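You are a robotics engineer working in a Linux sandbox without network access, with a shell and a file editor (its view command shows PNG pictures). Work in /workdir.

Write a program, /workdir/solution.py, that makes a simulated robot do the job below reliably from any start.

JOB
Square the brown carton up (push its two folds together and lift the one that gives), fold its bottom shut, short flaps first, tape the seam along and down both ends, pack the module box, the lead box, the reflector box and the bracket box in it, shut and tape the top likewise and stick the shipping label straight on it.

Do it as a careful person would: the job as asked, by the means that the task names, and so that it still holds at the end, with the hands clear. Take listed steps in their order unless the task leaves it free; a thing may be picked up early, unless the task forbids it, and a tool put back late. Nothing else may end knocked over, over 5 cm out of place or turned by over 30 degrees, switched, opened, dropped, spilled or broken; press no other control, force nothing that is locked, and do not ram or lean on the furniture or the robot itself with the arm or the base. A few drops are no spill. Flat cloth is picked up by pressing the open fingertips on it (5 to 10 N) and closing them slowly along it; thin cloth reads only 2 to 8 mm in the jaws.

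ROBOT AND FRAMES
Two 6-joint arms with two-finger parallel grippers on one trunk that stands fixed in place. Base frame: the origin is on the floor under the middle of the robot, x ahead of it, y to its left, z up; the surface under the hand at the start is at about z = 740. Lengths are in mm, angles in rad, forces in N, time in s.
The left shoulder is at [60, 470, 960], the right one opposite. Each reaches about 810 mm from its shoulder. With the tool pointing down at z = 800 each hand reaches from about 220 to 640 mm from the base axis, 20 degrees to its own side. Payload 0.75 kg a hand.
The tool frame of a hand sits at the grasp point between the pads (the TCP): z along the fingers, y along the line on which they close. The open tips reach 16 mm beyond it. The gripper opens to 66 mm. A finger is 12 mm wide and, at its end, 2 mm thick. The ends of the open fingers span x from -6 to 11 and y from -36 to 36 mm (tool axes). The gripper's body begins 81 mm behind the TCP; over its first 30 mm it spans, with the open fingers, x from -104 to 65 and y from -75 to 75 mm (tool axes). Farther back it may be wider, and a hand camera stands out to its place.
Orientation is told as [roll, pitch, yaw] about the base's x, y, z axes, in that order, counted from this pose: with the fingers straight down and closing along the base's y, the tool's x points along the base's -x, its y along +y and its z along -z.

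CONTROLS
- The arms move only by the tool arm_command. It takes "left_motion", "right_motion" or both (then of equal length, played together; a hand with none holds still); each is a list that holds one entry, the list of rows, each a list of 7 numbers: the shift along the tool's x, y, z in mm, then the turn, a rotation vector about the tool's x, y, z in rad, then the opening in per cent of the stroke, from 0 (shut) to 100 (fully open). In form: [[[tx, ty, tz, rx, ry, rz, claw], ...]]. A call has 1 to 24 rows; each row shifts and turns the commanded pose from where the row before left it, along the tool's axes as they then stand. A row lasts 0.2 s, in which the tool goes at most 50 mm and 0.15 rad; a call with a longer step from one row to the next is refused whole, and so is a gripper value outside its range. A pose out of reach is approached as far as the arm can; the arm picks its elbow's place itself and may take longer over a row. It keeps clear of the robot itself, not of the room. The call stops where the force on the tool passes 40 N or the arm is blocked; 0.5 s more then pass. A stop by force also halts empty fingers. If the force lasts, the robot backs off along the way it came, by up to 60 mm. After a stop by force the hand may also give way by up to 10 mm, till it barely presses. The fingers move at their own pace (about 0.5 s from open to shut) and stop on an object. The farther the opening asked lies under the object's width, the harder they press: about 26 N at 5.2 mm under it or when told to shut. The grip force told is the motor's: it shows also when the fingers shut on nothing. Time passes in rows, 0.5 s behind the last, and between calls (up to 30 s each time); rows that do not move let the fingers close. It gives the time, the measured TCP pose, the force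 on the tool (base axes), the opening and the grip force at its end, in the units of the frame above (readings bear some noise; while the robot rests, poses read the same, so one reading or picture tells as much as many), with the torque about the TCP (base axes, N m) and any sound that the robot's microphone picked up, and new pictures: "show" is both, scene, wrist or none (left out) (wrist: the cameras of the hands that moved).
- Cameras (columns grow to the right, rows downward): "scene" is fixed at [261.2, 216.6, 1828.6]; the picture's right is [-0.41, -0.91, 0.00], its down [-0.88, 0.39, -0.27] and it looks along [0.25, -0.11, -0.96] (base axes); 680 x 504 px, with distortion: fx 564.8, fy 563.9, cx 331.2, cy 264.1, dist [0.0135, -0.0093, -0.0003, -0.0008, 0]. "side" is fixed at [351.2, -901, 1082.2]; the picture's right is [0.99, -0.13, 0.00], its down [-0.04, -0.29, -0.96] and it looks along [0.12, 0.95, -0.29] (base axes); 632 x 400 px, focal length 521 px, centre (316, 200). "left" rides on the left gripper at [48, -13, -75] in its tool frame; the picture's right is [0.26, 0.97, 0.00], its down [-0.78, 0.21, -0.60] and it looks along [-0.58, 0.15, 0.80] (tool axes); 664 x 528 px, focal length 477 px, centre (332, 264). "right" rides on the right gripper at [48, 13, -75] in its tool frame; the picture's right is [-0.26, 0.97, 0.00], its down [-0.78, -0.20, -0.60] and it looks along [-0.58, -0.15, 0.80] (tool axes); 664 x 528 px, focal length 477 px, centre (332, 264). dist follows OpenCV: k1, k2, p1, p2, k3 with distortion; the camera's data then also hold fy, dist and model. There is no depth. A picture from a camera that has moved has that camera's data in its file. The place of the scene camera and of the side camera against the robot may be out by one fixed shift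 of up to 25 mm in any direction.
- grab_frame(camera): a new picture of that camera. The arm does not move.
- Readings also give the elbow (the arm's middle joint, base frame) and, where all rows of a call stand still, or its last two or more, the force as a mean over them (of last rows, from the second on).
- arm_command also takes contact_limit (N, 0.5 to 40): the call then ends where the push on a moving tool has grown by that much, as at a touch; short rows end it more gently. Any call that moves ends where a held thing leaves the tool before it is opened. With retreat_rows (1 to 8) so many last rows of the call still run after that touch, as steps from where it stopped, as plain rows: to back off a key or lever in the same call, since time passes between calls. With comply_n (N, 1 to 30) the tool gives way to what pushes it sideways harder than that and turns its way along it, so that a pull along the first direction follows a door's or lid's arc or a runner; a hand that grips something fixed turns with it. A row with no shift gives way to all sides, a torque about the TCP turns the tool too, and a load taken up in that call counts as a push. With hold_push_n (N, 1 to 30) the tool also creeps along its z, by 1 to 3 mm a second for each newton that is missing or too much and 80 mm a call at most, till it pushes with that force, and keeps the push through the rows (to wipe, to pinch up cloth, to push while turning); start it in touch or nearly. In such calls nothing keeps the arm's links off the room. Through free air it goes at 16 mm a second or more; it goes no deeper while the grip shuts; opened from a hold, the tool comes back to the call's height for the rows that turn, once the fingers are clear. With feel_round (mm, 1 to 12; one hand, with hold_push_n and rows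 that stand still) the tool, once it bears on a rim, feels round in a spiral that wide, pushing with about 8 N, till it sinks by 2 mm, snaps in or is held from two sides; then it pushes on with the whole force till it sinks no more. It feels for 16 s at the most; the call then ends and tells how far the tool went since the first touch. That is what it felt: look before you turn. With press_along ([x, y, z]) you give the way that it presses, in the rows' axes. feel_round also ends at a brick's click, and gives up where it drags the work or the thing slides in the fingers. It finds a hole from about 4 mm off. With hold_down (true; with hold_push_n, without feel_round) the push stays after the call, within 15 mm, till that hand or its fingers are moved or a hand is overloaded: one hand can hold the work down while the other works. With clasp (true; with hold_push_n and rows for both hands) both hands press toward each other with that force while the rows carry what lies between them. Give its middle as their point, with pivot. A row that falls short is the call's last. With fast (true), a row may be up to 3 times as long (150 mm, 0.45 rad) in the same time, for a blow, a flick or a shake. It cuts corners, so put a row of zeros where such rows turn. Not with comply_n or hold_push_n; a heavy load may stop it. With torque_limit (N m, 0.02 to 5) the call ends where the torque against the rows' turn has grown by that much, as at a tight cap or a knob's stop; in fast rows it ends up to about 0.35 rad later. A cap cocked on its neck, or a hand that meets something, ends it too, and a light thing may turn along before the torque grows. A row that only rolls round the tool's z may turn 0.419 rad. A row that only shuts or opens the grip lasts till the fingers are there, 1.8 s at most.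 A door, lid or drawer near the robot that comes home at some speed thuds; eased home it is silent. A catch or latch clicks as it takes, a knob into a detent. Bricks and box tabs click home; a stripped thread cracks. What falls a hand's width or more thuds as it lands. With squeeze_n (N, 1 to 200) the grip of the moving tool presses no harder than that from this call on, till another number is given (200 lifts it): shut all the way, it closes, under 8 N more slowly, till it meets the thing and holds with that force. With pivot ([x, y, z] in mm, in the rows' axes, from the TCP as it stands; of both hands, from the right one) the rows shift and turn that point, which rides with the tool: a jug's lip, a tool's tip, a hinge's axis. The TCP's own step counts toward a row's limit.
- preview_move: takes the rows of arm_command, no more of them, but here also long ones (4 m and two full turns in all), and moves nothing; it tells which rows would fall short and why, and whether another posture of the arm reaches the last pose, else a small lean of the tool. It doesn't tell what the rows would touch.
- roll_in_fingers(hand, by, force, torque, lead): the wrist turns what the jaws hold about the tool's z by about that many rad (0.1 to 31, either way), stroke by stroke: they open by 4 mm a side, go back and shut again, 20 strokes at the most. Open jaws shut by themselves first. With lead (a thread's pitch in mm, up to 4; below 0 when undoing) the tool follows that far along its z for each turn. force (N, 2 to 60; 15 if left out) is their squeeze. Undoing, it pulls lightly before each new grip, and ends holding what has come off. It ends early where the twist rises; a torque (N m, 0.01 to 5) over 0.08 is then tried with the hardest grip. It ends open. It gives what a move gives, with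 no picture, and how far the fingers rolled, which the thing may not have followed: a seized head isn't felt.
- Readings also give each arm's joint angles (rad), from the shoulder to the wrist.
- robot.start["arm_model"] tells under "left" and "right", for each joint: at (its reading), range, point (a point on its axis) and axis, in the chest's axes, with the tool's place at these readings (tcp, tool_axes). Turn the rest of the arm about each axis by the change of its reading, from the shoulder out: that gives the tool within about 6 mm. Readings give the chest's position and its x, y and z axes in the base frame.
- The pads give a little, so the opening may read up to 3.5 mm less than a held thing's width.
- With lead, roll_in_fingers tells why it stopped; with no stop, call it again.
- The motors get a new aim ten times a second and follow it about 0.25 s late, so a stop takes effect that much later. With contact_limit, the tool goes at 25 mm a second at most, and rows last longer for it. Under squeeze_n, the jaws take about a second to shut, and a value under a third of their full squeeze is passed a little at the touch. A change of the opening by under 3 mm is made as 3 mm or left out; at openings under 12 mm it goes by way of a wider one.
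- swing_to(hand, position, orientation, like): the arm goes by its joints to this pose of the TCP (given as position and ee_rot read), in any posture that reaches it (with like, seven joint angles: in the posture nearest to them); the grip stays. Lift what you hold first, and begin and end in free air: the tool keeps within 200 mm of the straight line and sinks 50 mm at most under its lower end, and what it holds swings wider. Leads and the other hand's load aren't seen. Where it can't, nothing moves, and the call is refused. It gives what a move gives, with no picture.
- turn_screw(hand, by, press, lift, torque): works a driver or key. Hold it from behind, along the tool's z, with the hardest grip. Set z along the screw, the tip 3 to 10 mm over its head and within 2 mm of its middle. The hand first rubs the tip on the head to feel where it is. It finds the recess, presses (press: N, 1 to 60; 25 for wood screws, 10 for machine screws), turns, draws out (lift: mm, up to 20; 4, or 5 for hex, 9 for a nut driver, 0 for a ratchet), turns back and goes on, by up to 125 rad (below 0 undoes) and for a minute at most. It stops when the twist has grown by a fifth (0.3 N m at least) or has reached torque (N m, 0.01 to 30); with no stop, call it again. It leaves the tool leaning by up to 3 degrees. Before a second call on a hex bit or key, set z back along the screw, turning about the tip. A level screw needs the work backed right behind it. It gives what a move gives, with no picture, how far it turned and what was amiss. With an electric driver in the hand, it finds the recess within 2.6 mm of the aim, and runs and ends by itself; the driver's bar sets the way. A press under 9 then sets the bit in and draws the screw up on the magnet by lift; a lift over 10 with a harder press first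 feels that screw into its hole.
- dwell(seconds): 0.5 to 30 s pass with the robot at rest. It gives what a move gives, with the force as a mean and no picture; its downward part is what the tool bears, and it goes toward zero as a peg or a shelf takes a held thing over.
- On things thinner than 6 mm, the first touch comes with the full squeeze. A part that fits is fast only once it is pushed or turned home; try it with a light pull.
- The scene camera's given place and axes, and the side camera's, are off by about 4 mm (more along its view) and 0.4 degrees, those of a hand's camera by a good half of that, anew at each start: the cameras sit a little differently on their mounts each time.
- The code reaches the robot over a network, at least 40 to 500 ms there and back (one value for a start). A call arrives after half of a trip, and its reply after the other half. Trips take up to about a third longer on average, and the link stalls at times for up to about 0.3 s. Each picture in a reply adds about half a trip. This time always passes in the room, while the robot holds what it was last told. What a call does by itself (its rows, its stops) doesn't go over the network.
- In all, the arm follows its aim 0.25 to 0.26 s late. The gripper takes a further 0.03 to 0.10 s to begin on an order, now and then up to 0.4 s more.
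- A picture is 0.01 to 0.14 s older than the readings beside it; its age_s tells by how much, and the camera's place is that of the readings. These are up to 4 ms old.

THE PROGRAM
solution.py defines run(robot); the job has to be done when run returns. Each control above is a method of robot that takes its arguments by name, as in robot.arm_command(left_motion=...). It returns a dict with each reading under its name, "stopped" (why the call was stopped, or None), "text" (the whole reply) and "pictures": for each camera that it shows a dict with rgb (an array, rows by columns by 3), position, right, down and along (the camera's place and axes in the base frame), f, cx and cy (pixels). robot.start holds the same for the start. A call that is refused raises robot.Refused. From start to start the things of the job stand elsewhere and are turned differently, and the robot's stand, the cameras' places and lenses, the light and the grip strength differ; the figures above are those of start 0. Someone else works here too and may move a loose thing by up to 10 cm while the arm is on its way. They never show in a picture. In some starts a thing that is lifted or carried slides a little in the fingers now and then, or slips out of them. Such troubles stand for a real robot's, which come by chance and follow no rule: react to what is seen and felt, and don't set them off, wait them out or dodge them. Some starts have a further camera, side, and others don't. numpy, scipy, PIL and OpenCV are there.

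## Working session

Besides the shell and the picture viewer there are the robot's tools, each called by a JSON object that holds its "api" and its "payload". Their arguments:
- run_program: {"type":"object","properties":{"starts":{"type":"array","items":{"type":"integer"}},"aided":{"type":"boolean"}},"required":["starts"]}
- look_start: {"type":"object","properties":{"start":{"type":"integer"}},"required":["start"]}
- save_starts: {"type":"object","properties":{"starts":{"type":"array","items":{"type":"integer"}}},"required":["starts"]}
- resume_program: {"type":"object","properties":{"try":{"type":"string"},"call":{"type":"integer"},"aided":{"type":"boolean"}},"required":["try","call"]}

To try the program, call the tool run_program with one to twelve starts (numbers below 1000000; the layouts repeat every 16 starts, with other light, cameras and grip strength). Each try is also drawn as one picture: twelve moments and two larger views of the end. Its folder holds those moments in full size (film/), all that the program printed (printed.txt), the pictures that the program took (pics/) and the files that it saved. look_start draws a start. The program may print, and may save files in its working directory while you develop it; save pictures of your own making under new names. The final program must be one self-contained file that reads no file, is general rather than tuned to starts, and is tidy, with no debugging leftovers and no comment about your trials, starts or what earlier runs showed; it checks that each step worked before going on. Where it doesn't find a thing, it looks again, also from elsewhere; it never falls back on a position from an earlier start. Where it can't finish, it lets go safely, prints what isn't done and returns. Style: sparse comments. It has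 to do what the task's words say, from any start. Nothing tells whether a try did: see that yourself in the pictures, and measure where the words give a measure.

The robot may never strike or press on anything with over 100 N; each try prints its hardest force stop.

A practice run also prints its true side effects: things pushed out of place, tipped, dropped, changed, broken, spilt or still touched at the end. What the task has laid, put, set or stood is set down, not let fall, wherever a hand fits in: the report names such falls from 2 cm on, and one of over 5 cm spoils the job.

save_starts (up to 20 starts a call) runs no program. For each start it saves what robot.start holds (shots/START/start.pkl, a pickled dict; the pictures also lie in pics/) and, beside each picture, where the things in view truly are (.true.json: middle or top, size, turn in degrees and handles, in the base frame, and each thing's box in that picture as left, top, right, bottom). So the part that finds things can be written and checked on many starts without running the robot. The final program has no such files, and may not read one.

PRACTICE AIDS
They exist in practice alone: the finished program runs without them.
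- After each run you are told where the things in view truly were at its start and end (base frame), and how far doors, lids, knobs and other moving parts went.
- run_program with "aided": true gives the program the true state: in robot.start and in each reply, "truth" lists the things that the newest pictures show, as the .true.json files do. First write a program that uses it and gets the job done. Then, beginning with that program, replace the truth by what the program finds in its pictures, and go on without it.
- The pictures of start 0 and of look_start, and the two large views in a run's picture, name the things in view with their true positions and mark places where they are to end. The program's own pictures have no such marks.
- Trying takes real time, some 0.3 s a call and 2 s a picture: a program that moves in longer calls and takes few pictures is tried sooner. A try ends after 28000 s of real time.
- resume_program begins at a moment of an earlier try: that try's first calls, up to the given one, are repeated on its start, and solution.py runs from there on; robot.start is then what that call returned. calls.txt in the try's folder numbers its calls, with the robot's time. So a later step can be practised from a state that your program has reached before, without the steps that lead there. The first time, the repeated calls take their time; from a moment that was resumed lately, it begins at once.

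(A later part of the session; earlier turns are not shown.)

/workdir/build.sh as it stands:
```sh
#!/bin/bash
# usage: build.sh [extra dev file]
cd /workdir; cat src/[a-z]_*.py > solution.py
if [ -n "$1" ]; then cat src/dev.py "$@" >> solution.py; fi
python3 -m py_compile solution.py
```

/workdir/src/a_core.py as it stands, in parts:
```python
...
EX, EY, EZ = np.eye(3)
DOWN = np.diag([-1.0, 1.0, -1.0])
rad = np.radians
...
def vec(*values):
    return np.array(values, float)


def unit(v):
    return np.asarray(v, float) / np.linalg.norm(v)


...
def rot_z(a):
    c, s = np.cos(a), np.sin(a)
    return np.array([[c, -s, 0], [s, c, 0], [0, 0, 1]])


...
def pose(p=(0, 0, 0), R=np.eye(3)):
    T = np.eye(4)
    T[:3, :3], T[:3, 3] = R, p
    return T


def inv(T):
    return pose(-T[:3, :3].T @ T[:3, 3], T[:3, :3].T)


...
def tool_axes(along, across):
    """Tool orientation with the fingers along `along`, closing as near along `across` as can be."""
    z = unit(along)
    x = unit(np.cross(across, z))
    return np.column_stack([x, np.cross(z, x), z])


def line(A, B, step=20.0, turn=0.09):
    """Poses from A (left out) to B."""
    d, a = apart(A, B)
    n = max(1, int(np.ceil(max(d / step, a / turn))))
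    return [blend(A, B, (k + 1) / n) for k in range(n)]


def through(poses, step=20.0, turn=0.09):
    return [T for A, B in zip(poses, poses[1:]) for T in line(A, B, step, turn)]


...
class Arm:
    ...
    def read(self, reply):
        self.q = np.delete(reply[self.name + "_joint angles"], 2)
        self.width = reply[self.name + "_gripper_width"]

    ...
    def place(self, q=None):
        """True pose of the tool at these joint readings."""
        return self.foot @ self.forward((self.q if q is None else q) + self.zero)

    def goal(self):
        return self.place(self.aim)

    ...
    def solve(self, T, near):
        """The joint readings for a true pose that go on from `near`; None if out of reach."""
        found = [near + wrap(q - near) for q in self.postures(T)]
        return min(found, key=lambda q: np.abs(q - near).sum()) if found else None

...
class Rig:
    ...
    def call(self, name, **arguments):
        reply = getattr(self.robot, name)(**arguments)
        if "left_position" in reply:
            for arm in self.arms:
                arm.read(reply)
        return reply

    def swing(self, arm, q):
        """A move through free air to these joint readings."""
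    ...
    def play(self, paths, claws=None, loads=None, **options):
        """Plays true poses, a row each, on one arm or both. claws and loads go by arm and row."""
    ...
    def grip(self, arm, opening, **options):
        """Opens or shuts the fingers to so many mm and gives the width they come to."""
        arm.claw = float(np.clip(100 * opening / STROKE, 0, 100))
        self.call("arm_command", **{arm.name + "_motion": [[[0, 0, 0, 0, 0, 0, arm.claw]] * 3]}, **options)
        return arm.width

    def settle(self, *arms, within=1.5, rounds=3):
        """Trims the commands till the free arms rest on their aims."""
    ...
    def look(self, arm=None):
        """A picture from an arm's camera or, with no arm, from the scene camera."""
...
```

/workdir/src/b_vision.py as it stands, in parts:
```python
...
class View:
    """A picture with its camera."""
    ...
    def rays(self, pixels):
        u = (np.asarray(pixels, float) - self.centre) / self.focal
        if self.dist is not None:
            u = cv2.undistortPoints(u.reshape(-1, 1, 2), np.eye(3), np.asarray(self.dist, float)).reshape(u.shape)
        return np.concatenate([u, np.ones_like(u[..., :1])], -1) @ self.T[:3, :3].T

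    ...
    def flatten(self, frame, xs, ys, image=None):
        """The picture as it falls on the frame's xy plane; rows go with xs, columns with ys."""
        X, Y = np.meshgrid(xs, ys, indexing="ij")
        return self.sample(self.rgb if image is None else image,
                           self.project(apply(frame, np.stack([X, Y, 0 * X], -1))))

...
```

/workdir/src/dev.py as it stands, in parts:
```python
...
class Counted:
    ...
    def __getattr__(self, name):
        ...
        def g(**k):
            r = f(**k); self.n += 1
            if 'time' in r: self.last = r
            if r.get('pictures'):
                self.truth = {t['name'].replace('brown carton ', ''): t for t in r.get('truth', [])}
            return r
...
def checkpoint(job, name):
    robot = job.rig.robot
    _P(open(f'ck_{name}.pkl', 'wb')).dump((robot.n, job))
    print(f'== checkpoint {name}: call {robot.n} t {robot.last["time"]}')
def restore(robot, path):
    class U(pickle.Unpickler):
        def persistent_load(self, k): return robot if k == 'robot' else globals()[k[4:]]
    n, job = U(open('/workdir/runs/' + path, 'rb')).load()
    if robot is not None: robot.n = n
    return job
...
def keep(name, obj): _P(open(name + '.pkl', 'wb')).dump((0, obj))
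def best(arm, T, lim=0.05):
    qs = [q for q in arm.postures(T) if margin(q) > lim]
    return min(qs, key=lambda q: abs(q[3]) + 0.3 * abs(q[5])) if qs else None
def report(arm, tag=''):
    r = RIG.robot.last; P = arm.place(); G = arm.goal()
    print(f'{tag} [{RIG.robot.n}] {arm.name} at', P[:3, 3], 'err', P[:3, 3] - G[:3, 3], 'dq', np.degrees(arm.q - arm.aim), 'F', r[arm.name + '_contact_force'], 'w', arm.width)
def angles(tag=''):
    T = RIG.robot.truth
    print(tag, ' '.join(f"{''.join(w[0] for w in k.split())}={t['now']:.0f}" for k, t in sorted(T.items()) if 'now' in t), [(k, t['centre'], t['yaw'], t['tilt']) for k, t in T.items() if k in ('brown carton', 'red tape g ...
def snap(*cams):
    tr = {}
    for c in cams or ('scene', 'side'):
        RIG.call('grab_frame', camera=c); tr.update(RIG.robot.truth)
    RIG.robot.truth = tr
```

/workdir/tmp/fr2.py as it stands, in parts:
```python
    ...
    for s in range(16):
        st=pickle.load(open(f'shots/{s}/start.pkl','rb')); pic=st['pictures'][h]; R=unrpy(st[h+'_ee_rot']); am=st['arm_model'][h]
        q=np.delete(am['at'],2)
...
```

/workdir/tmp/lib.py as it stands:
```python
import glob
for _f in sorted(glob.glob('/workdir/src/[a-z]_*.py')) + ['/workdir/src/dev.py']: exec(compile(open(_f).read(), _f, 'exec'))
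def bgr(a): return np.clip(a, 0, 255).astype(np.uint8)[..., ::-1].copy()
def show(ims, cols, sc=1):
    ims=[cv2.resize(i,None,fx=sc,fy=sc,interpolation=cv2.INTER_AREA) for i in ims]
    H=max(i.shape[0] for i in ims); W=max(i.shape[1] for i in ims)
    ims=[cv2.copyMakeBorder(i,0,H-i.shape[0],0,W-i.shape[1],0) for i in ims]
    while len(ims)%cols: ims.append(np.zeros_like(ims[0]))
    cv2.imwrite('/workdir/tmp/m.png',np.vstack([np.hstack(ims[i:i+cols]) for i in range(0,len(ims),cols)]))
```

View /workdir/tmp/m.png

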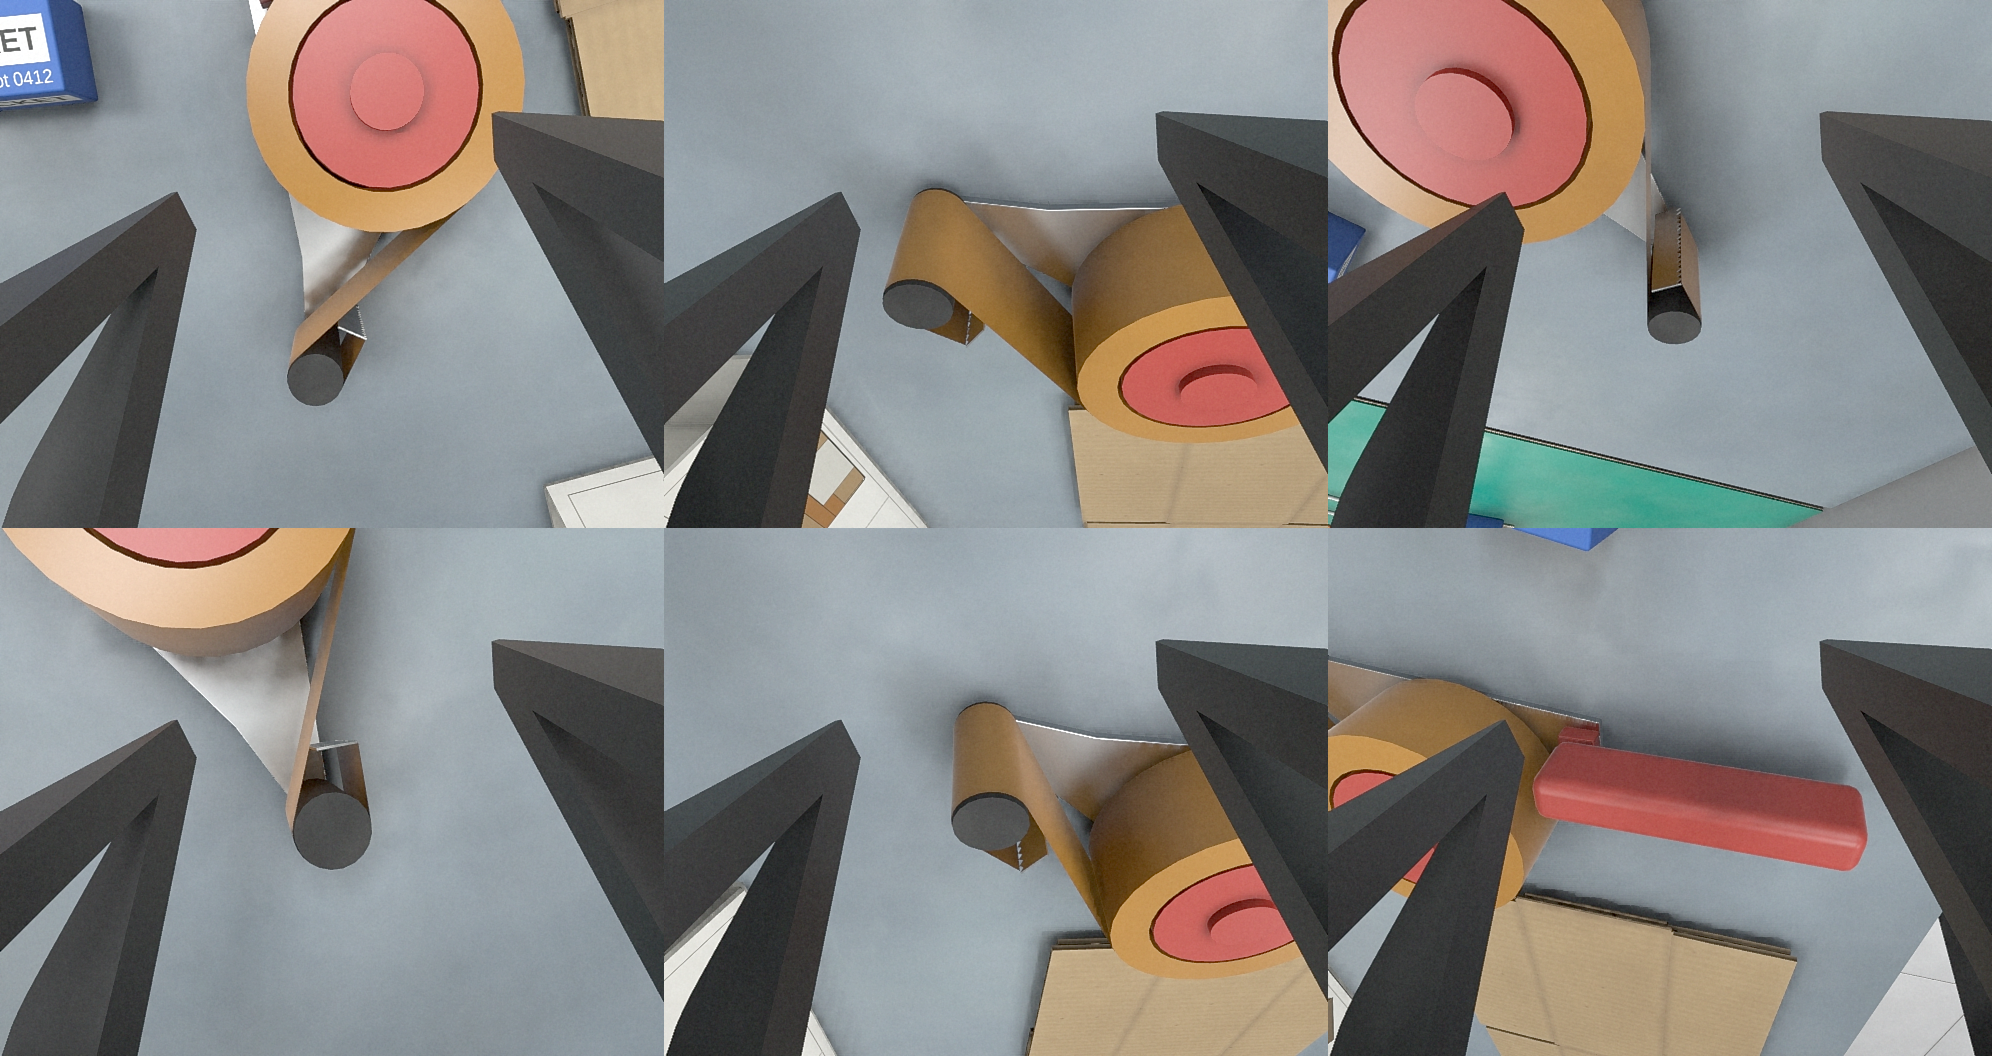

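```bash
cd /workdir; python3 - <<'E'
exec(open('/workdir/tmp/lib.py').read())
V=restore(None,'008_start13/views.pkl')
c=(454-1.3,-310+2.5)
def rect(v,z,x0,x1,y0,y1,k=4):
    xs=np.arange(x0,x1,1/k); ys=np.arange(y1,y0,-1/k)
    im=bgr(255*(v.flatten(pose((c[0],c[1],z)),xs,ys)/255)**0.7).transpose(1,0,2).copy()
    for x in range(int(np.ceil(x0/20))*20,x1,20):
        cv2.line(im,(int((x-x0)*k),0),(int((x-x0)*k),im.shape[0]),(0,255,0),1); cv2.putText(im,str(x),(int((x-x0)*k)+2,12),0,.4,(0,0,0))
    for y in range(int(np.ceil(y0/20))*20,y1,20):
        cv2.line(im,(0,int((y1-y)*k)),(im.shape[1],int((y1-y)*k)),(0,255,0),1); cv2.putText(im,str(y),(2,int((y1-y)*k)-2),0,.4,(0,0,0))
    return im
show([rect(V[0],794,-60,170,-75,75),rect(V[7],786,-170,60,-75,75),rect(V[4],794,55,170,-75,0,8),rect(V[3],794,55,170,-75,0,8)],2)
# triangulate roller top centre and blade top
def tri(obs):
    A=0;b=0
    for i,u in obs:
        d=unit(V[i].rays(np.array(u,float))); M=np.eye(3)-np.outer(d,d); A=A+M; b=b+M@V[i].T[:3,3]
    return np.linalg.solve(A,b)-[c[0],c[1],0]
print(tri([(1,(316,379)),(2,(254,307)),(3,(346,327)),(4,(332,303)),(5,(326,294))]))
print(tri([(1,(366,339)),(2,(304,345)),(3,(353,285)),(4,(358,214)),(5,(358,343))]))
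print(tri([(1,(387,91)),(2,(554,390)),(3,(135,113))]))
E
```

```text
[143.3 -48.8 795. ]
[132.  -23.5 794.4]
[ 38.4  11.1 796.3]
```

View /workdir/tmp/m.png

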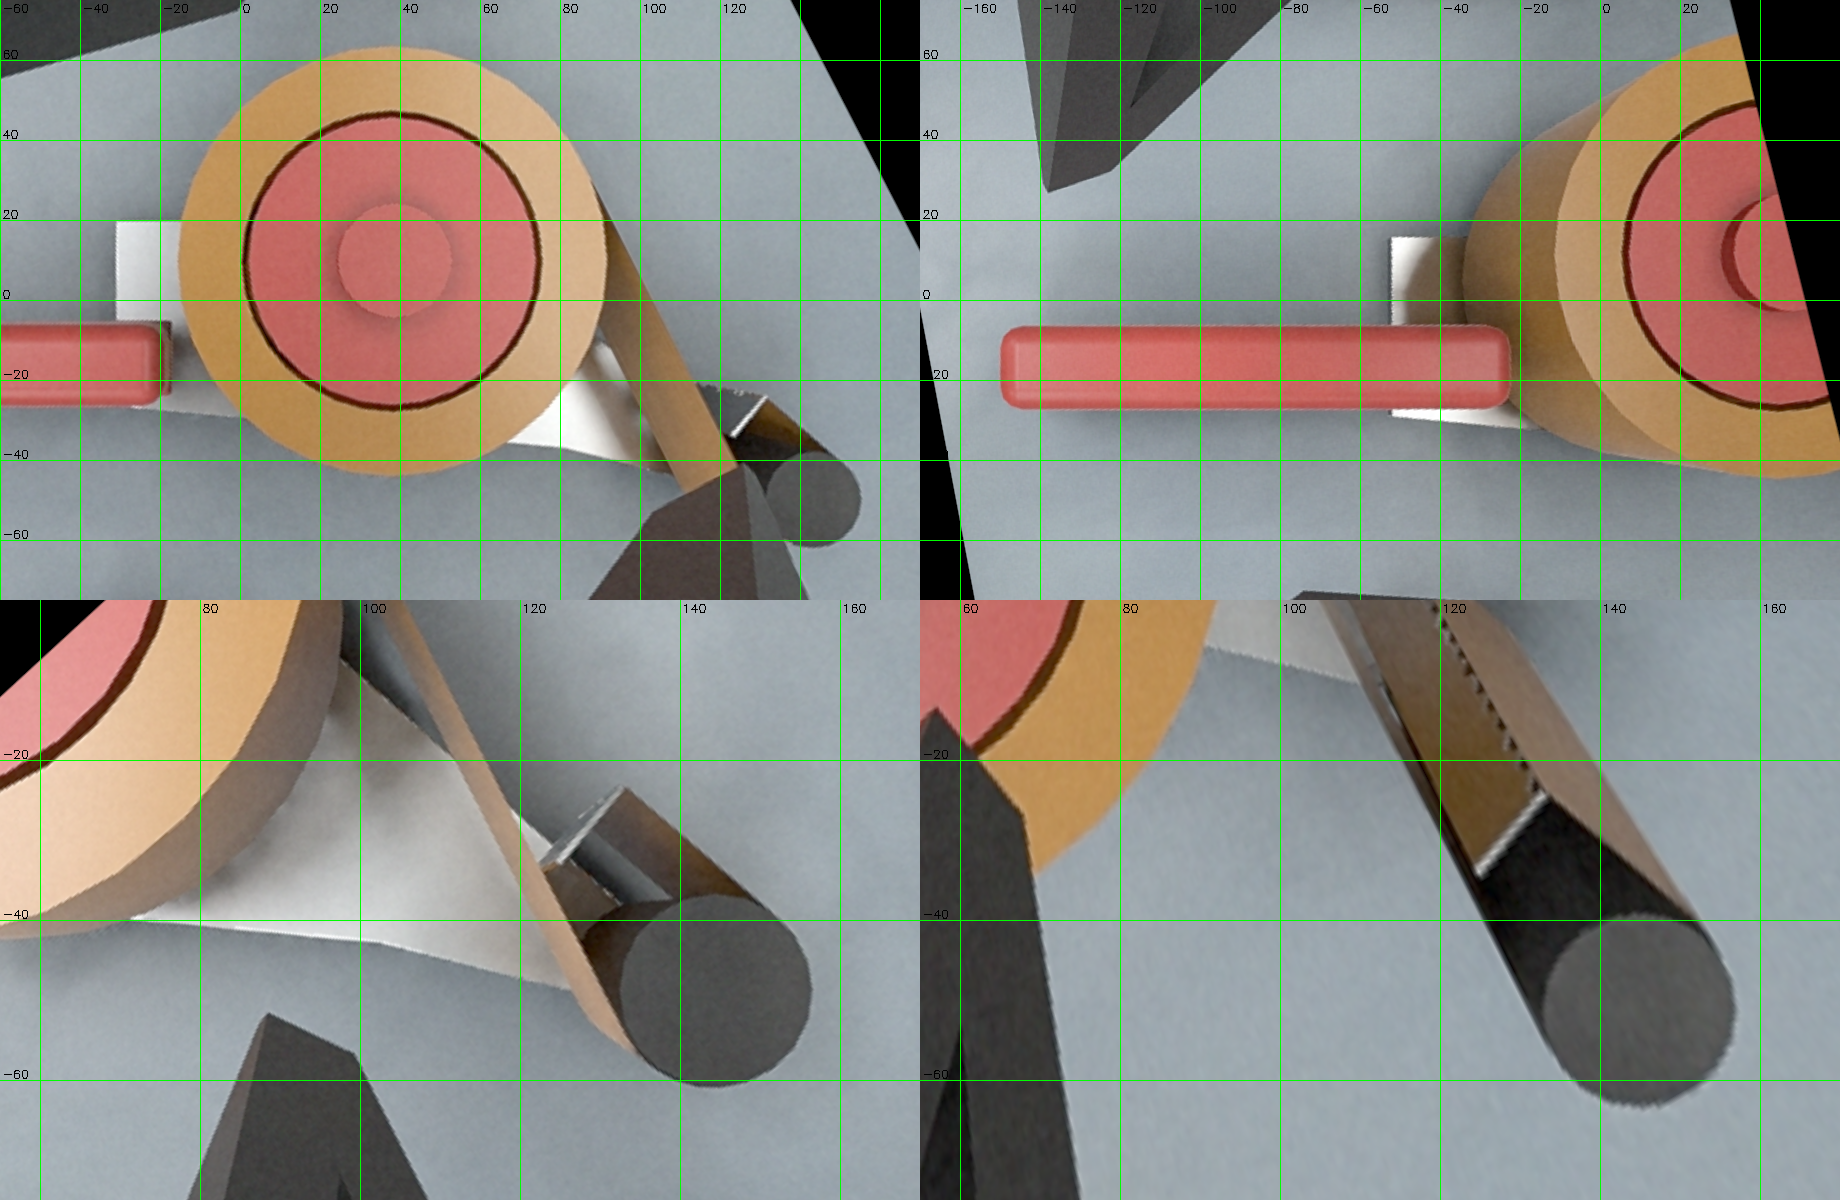

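```bash
cd /workdir
cat > tmp/e6.py <<'E'
def run(robot):
    global RIG
    robot = Counted(robot); job = restore(robot, '008_start13/ck_cal.pkl'); RIG = rig = job.rig
    L, R = rig.left, rig.right; out = []
    for yaw, w in [(-0.9, 66), (-0.9, 0), (-0.9+np.pi/2, 66)]:
        T = pose((340, 130, 880), rot_z(yaw) @ DOWN)
        rig.swing(L, best(L, T)); rig.grip(L, w); 
        if not out:
            d = vec(np.cos(-0.9+np.pi/2), np.sin(-0.9+np.pi/2), 0)
        at = T[:3,3] + (0,0,110); d = vec(np.cos(-0.9-np.pi/2), np.sin(-0.9-np.pi/2), 0)
        if not out:
            eye = at + vec(0,-380,0)
            al = unit(at-eye); up = EZ
            Tc = pose(eye, np.column_stack([np.cross(up, al), up, al])) @ inv(R.mount)
            print(rig.swing(R, best(R, Tc))); rig.call('dwell', seconds=0.5)
        yaw2 = yaw + 0.9
        T = pose((340, 130, 880), rot_z(yaw2) @ DOWN); rig.swing(L, best(L, T))
        out.append((rig.look(R), L.place()))
    snap(); keep('views', out)
E
./build.sh tmp/e6.py
```

```text
(no output)
```

{"api": "resume_program", "payload": {"try": "008_start13", "call": 53, "aided": true}}

```text
start 13: the program ran to its end; ended at 89 s after 16 calls; force stops 0; side effects: none; picture: runs/009_start13/film.png
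truly, at the start (base frame, mm): brown carton middle [425.0, 55.0, 742.0], turned -90.0 degrees; module box middle [305.0, 272.0, 758.0], turned -105.0 degrees; brown carton inside top [380.0, 55.0, 818.0], turned -90.0 degrees; lead box middle [445.0, 244.0, 755.0], turned 174.0 degrees; reflector box middle [401.0, 463.0, 751.0], turned 10.0 degrees; bracket box middle [419.0, -461.0, 756.0], turned 79.0 degrees; shipping label middle [555.0, 270.0, 815.0], turned -90.0 degrees; brown carton back bottom flap middle [336.0, -95.0, 751.0], turned to 0.0 degrees (shut 90.0, open 0.0); brown carton front bottom flap middle [336.0, 55.0, 742.0], turned to 0.0 degrees (shut 90.0, open 0.0); brown carton right bottom flap middle [340.0, -130.0, 744.0], turned to -0.0 degrees (shut 90.0, open 0.0); brown carton left bottom flap middle [340.0, 90.0, 748.0], turned to 0.0 degrees (shut 90.0, open 0.0); label feeder middle [581.0, 270.0, 777.0], turned -90.0 degrees; brown carton back wall middle [425.0, -95.0, 751.0], turned to 178.0 degrees (shut 90.0, open 0.0); brown carton right wall middle [425.0, -130.0, 744.0], turned to 2.0 degrees (shut 90.0, open 0.0); brown carton left wall middle [425.0, 90.0, 748.0], turned to 2.0 degrees (shut 90.0, open 0.0); brown carton back top flap middle [514.0, -95.0, 751.0], turned to 0.0 degrees (shut 90.0, open 0.0)
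truly, at the end (base frame, mm): module box middle [305.0, 272.0, 758.0], turned -105.0 degrees; brown carton inside top [380.0, 55.0, 818.0], turned -90.0 degrees; lead box middle [445.0, 244.0, 755.0], turned 174.0 degrees; reflector box middle [401.0, 463.0, 751.0], turned 10.0 degrees; bracket box middle [419.0, -461.0, 756.0], turned 79.0 degrees; shipping label middle [555.0, 270.0, 815.0], turned -90.0 degrees; brown carton left bottom flap middle [340.0, 90.0, 748.0], turned to 0.0 degrees (shut 90.0, open 0.0); brown carton front bottom flap middle [336.0, 55.0, 742.0], turned to 0.0 degrees (shut 90.0, open 0.0); brown carton left wall middle [425.0, 90.0, 748.0], turned to 2.0 degrees (shut 90.0, open 0.0); brown carton left top flap middle [510.0, 90.0, 748.0], turned to 0.0 degrees (shut 90.0, open 0.0); brown carton front top flap middle [514.0, 55.0, 742.0], turned to 0.0 degrees (shut 90.0, open 0.0); brown carton right bottom flap middle [340.0, -130.0, 744.0], turned to -0.0 degrees (shut 90.0, open 0.0); brown carton back bottom flap middle [336.0, -95.0, 751.0], turned to 0.0 degrees (shut 90.0, open 0.0); brown carton right wall middle [425.0, -130.0, 744.0], turned to 2.0 degrees (shut 90.0, open 0.0); brown carton back wall middle [425.0, -95.0, 751.0], turned to 178.0 degrees (shut 90.0, open 0.0); red tape gun middle [454.0, -310.0, 769.0], turned 0.0 degrees
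truly, parts that move: brown carton back bottom flap turns from 90 (shut) to 0 (open) degrees: 0 at the start, 0 to 0 on the way, 0 at the end; brown carton front bottom flap turns from 90 (shut) to 0 (open) degrees: 0 at the start, 0 to 0 on the way, 0 at the end; brown carton right bottom flap turns from 90 (shut) to 0 (open) degrees: -0 at the start, -0 to -0 on the way, -0 at the end; brown carton left bottom flap turns from 90 (shut) to 0 (open) degrees: 0 at the start, 0 to 0 on the way, 0 at the end; brown carton back wall turns from 90 (shut) to 0 (open) degrees: 178 at the start, 178 to 178 on the way, 178 at the end; brown carton right wall turns from 90 (shut) to 0 (open) degrees: 2 at the start, 2 to 2 on the way, 2 at the end; brown carton left wall turns from 90 (shut) to 0 (open) degrees: 2 at the start, 2 to 2 on the way, 2 at the end; brown carton back top flap turns from 90 (shut) to 0 (open) degrees: 0 at the start, 0 to 0 on the way, 0 at the end
True
```

```bash
cd /workdir; python3 - <<'E'
exec(open('/workdir/tmp/lib.py').read())
V=restore(None,'009_start13/views.pkl')
ims=[]
for i,(v,T) in enumerate(V):
    k=2.2; x0,x1,y0,y1=-230,30,-130,130
    a = T[:3,0] if i<2 else T[:3,1]
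    F=pose(T[:3,3],np.column_stack([T[:3,2],a,np.cross(T[:3,2],a)]))
    im=bgr(255*(v.flatten(F,np.arange(x0,x1,1/k),np.arange(y0,y1,1/k))/255)**0.45)
    for x in range(-220,x1,20):
        cv2.line(im,(0,int((x-x0)*k)),(im.shape[1],int((x-x0)*k)),(0,200,0),1) if x%40==0 else 0; cv2.putText(im,str(x),(2,int((x-x0)*k)),0,.4,(0,0,255))
    for y in range(-120,y1,40):
        cv2.line(im,(int((y-y0)*k),0),(int((y-y0)*k),im.shape[0]),(0,200,0),1); cv2.putText(im,str(y),(int((y-y0)*k),12),0,.4,(0,0,255))
    ims.append(im)
show(ims,3)
E
```

```text
(no output)
```

View /workdir/tmp/m.png

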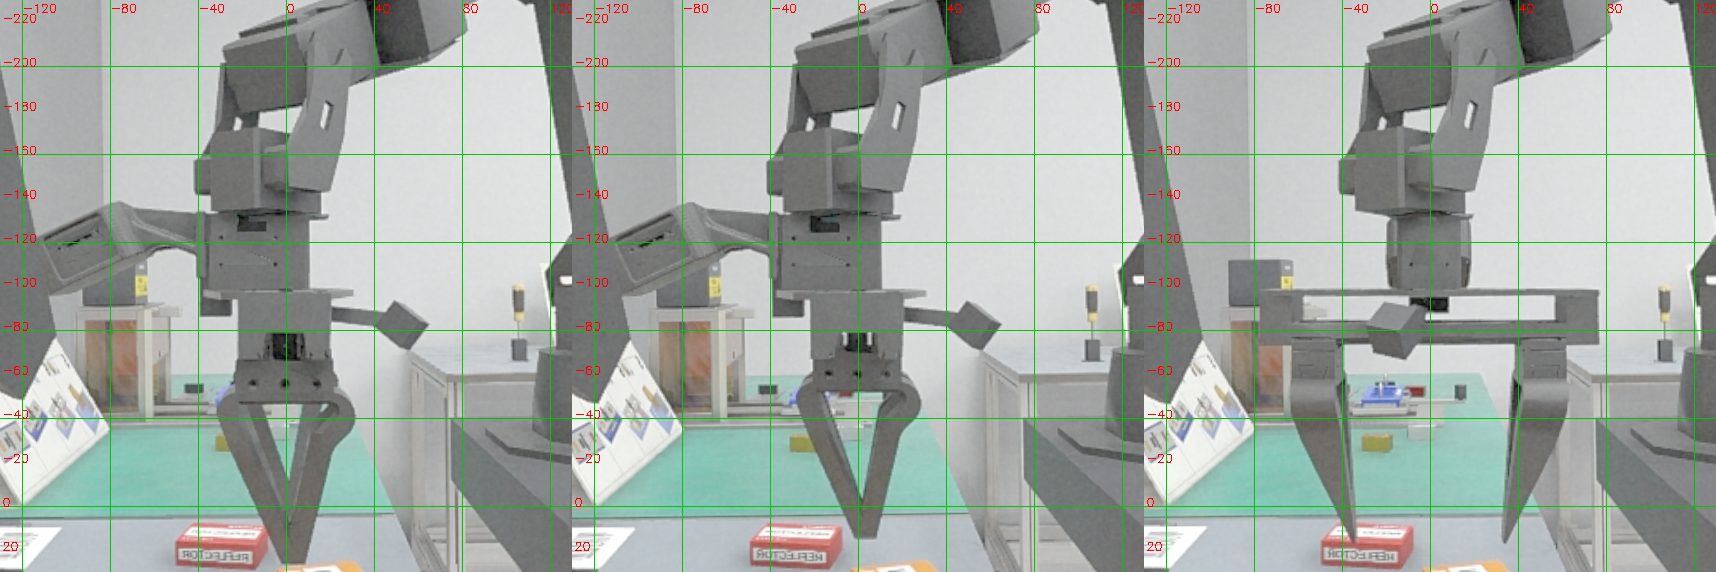

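```bash
cd /workdir
cat >> src/dev.py <<'E'
def quiet_truth(): pass
TIP = vec(3, 0, 16)
def tip_pose(F, p, along, across, tip=TIP):
    R = tool_axes(along, across)
    return F @ pose(vec(*p) - R @ tip, R)
E
cat > tmp/e7.py <<'E'
def run(robot):
    global RIG
    robot = Counted(robot); job = restore(robot, '008_start13/ck_cal.pkl'); RIG = rig = job.rig
    L, R = rig.left, rig.right; F = job.frame
    def lt(y, z, a=25): return tip_pose(F, (0, y, z), (0, -np.sin(rad(a)), -np.cos(rad(a))), (0, 1, 0))
    def rt(y, z, a): return tip_pose(F, (0, y, z), (0, np.sin(rad(a)), -np.cos(rad(a))), (-1, 0, 0), vec(-3, 0, 16))
    print(rt(0,0,20)[:3,0])
    rig.swing(L, best(L, lt(120, 80))); rig.grip(L, 0); rig.swing(R, best(R, rt(-272, 80, 20)))
    rig.play({L: line(L.goal(), lt(120, 8)), R: line(R.goal(), rt(-272, 8, 20))}); rig.settle(L, R); report(L); report(R)
    rig.play({L: through([L.goal(), lt(120, -1), lt(112, -1)], 4), R: through([R.goal(), rt(-272, 1, 20), rt(-254, 1, 20)], 5)}); report(L); report(R)
    snap(); angles()
    def arc(psi):
        r = np.interp(psi, [0, 40], [144, 132]); a = np.interp(psi, [5, 50], [20, 60])
        return rt(-110 - r * np.cos(rad(psi)), 1 + r * np.sin(rad(psi)), a)
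    for a, b in [(0, 14), (14, 40), (40, 65)]:
        rig.play({R: [arc(p) for p in np.arange(a + 1, b + .1, 1 if a == 0 else 2)]}); report(L); report(R); snap(); angles()
    rig.play({R: [arc(p) for p in np.arange(62, 29, -3)]}); snap(); angles('back')
    rig.play({R: [arc(p) for p in np.arange(32, 66, 3)]}); snap(); angles()
    checkpoint(job, 'half')
E
./build.sh tmp/e7.py
```

```text
(no output)
```

{"api": "resume_program", "payload": {"try": "008_start13", "call": 53, "aided": true}}

```text
start 13: the program ran to its end; ended at 100 s after 25 calls; force stops 0; side effects: wp carton is still touched; wp carton left is still touched; picture: runs/010_start13/film.png
truly, at the start (base frame, mm): brown carton middle [425.0, 55.0, 742.0], turned -90.0 degrees; module box middle [305.0, 272.0, 758.0], turned -105.0 degrees; brown carton inside top [380.0, 55.0, 818.0], turned -90.0 degrees; lead box middle [445.0, 244.0, 755.0], turned 174.0 degrees; reflector box middle [401.0, 463.0, 751.0], turned 10.0 degrees; bracket box middle [419.0, -461.0, 756.0], turned 79.0 degrees; shipping label middle [555.0, 270.0, 815.0], turned -90.0 degrees; brown carton back bottom flap middle [336.0, -95.0, 751.0], turned to 0.0 degrees (shut 90.0, open 0.0); brown carton front bottom flap middle [336.0, 55.0, 742.0], turned to 0.0 degrees (shut 90.0, open 0.0); brown carton right bottom flap middle [340.0, -130.0, 744.0], turned to -0.0 degrees (shut 90.0, open 0.0); brown carton left bottom flap middle [340.0, 90.0, 748.0], turned to 0.0 degrees (shut 90.0, open 0.0); label feeder middle [581.0, 270.0, 777.0], turned -90.0 degrees; brown carton back wall middle [425.0, -95.0, 751.0], turned to 178.0 degrees (shut 90.0, open 0.0); brown carton right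 wall middle [425.0, -130.0, 744.0], turned to 2.0 degrees (shut 90.0, open 0.0); brown carton left wall middle [425.0, 90.0, 748.0], turned to 2.0 degrees (shut 90.0, open 0.0); brown carton back top flap middle [514.0, -95.0, 751.0], turned to 0.0 degrees (shut 90.0, open 0.0)
truly, at the end (base frame, mm): module box middle [305.0, 272.0, 758.0], turned -105.0 degrees; brown carton inside top [382.0, 56.0, 818.0], turned -91.0 degrees; lead box middle [445.0, 244.0, 755.0], turned 174.0 degrees; reflector box middle [401.0, 463.0, 751.0], turned 10.0 degrees; bracket box middle [419.0, -461.0, 756.0], turned 79.0 degrees; shipping label middle [555.0, 270.0, 815.0], turned -90.0 degrees; brown carton left wall middle [427.0, 90.0, 748.0], turned to 2.0 degrees (shut 90.0, open 0.0); brown carton right wall middle [424.0, -130.0, 744.0], turned to 2.0 degrees (shut 90.0, open 0.0); brown carton back wall middle [424.0, -95.0, 751.0], turned to 178.0 degrees (shut 90.0, open 0.0); brown carton left top flap middle [511.0, 89.0, 748.0], turned to 0.0 degrees (shut 90.0, open 0.0); brown carton left bottom flap middle [342.0, 91.0, 748.0], turned to 0.0 degrees (shut 90.0, open 0.0); brown carton back top flap middle [513.0, -96.0, 751.0], turned to 0.0 degrees (shut 90.0, open 0.0); brown carton right bottom flap middle [339.0, -129.0, 744.0], turned to -0.0 degrees (shut 90.0, open 0.0); brown carton back bottom flap middle [336.0, -94.0, 751.0], turned to 0.0 degrees (shut 90.0, open 0.0); brown carton front top flap middle [515.0, 54.0, 742.0], turned to 0.0 degrees (shut 90.0, open 0.0); brown carton front bottom flap middle [337.0, 56.0, 742.0], turned to 0.0 degrees (shut 90.0, open 0.0)
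truly, parts that move: brown carton back bottom flap turns from 90 (shut) to 0 (open) degrees: 0 at the start, 0 to 0 on the way, 0 at the end; brown carton front bottom flap turns from 90 (shut) to 0 (open) degrees: 0 at the start, 0 to 0 on the way, 0 at the end; brown carton right bottom flap turns from 90 (shut) to 0 (open) degrees: -0 at the start, -0 to -0 on the way, -0 at the end; brown carton left bottom flap turns from 90 (shut) to 0 (open) degrees: 0 at the start, 0 to 0 on the way, 0 at the end; brown carton back wall turns from 90 (shut) to 0 (open) degrees: 178 at the start, 178 to 178 on the way, 178 at the end; brown carton right wall turns from 90 (shut) to 0 (open) degrees: 2 at the start, 2 to 2 on the way, 2 at the end; brown carton left wall turns from 90 (shut) to 0 (open) degrees: 2 at the start, 2 to 2 on the way, 2 at the end; brown carton back top flap turns from 90 (shut) to 0 (open) degrees: 0 at the start, 0 to 0 on the way, 0 at the end
[ 0.  -0.9 -0.3]
 [60] left at [424.6 185.9 759. ] err [-1.7  1.7 -3.5] dq [-0.1  0.3  0.4  0.3 -0.3 -0.3] F [4.6, -3.2, -4.3] w 0.0
 [60] right at [ 423.5 -214.7  766.9] err [-1.1  8.1  4.9] dq [ 0.9 -0.4 -0.5  0.1  0.4 -1.3] F [-10.5, 14.3, 26.0] w 64.7
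 [61] left at [429.2 176.7 755.8] err [2.8 0.4 2.3] dq [-0.2 -0.2 -0.2 -0.1  0.1  0. ] F [-7.8, 6.1, 5.0] w 0.0
 [61] right at [ 432.7 -209.2  759.5] err [ 8.2 -4.4  4.5] dq [-0.9 -0.3 -0.6 -0.5  0.3  0.5] F [-16.7, -5.4, 27.9] w 65.1
 btf=0 bw=178 fbf=0 ftf=0 lbf=0 ltf=0 lw=2 rbf=-0 rw=2 [('red tape gun', [454.0, -308.0, 772.0], -2.0, 9)]
 [64] left at [431.  176.1 756.6] err [ 4.6 -0.2  3.1] dq [-0.2 -0.2 -0.5 -0.2 -0.   0. ] F [-4.8, 4.7, 4.1] w 0.0
 [64] right at [ 425.6 -212.1  773.2] err [  1.1 -13.7 -14.3] dq [-1.6  1.7  0.1 -0.5  0.   1.6] F [6.8, 5.3, -2.6] w 65.9
 btf=0 bw=178 fbf=0 ftf=0 lbf=0 ltf=0 lw=2 rbf=-0 rw=2 [('red tape gun', [453.0, -313.0, 769.0], -2.0, 0)]
 [67] left at [431.8 175.6 756.9] err [ 5.5 -0.7  3.4] dq [-0.2 -0.1 -0.6 -0.2 -0.   0. ] F [-4.4, 3.9, 4.7] w 0.0
 [67] right at [ 424.8 -184.   812.8] err [  0.4 -14.5 -19.4] dq [-1.6  2.1  0.5 -0.7 -0.2  2.4] F [0.6, 2.0, 2.7] w 65.9
 bbf=0 btf=0 bw=178 ftf=0 lbf=0 ltf=0 lw=2 rbf=-0 rw=2 [('red tape gun', [453.0, -313.0, 769.0], -2.0, 0)]
 [70] left at [431.8 175.6 756.9] err [ 5.5 -0.7  3.4] dq [-0.2 -0.1 -0.6 -0.2 -0.   0. ] F [-3.7, 3.9, 6.3] w 0.0
 [70] right at [ 430.2 -136.5  846.4] err [  6.  -12.9 -19.6] dq [-1.7  2.4 -0.4 -0.9  0.2  2.6] F [-2.2, -1.2, -4.7] w 65.9
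 bbf=0 btf=0 bw=178 fbf=0 ftf=0 lbf=0 ltf=0 lw=2 rbf=-0 rw=2 []
back bbf=0 btf=0 bw=178 ftf=0 lbf=0 ltf=0 lw=2 rbf=-0 rw=2 [('red tape gun', [453.0, -313.0, 769.0], -2.0, 0)]
 bbf=0 btf=0 bw=178 fbf=0 ftf=0 lbf=0 ltf=0 lw=2 rbf=-0 rw=2 []
== checkpoint half: call 78 t 100.0
```

```bash
cd /workdir; python3 - <<'E'
exec(open('/workdir/tmp/lib.py').read())
ims=[]
for s in [0,1,2,3,5,6,7,10]:
    d=pickle.load(open(f'shots/{s}/start.pkl','rb')); v=View(d['pictures']['scene'])
    xs=np.arange(950,0,-3.); ys=np.arange(800,-750,-3.)
    im=bgr(v.flatten(pose((0,0,740)),xs,ys))
    for x in range(100,950,100): cv2.line(im,(0,int((950-x)/3)),(600,int((950-x)/3)),(0,255,255),1); cv2.putText(im,str(x),(0,int((950-x)/3)),0,.4,(0,0,255))
    for y in range(-600,800,200): cv2.line(im,(int((800-y)/3),0),(int((800-y)/3),400),(0,255,255),1); cv2.putText(im,str(y),(int((800-y)/3),10),0,.4,(0,0,255))
    cv2.putText(im,str(s),(30,40),0,.8,(0,0,255),2)
    ims.append(im)
show(ims,4,0.95)
E
python3 - <<'E'
exec(open('/workdir/tmp/lib.py').read())
ims=[]
for s in [0,9]:
    d=pickle.load(open(f'/workdir/shots/{s}/start.pkl','rb')); ims.append(bgr(255*(d['pictures']['side']['rgb']/255)**.6)[:, :330])
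d=pickle.load(open(f'/workdir/shots/7/start.pkl','rb')); ims.append(bgr(255*(d['pictures']['side']['rgb']/255)**.6)[:, :400])
a=cv2.imread('/workdir/tmp/m.png'); b=np.hstack(ims); cv2.imwrite('/workdir/tmp/m.png',np.vstack([a,cv2.copyMakeBorder(b,0,0,0,a.shape[1]-b.shape[1],0)]))
E
```

```text
(no output)
```

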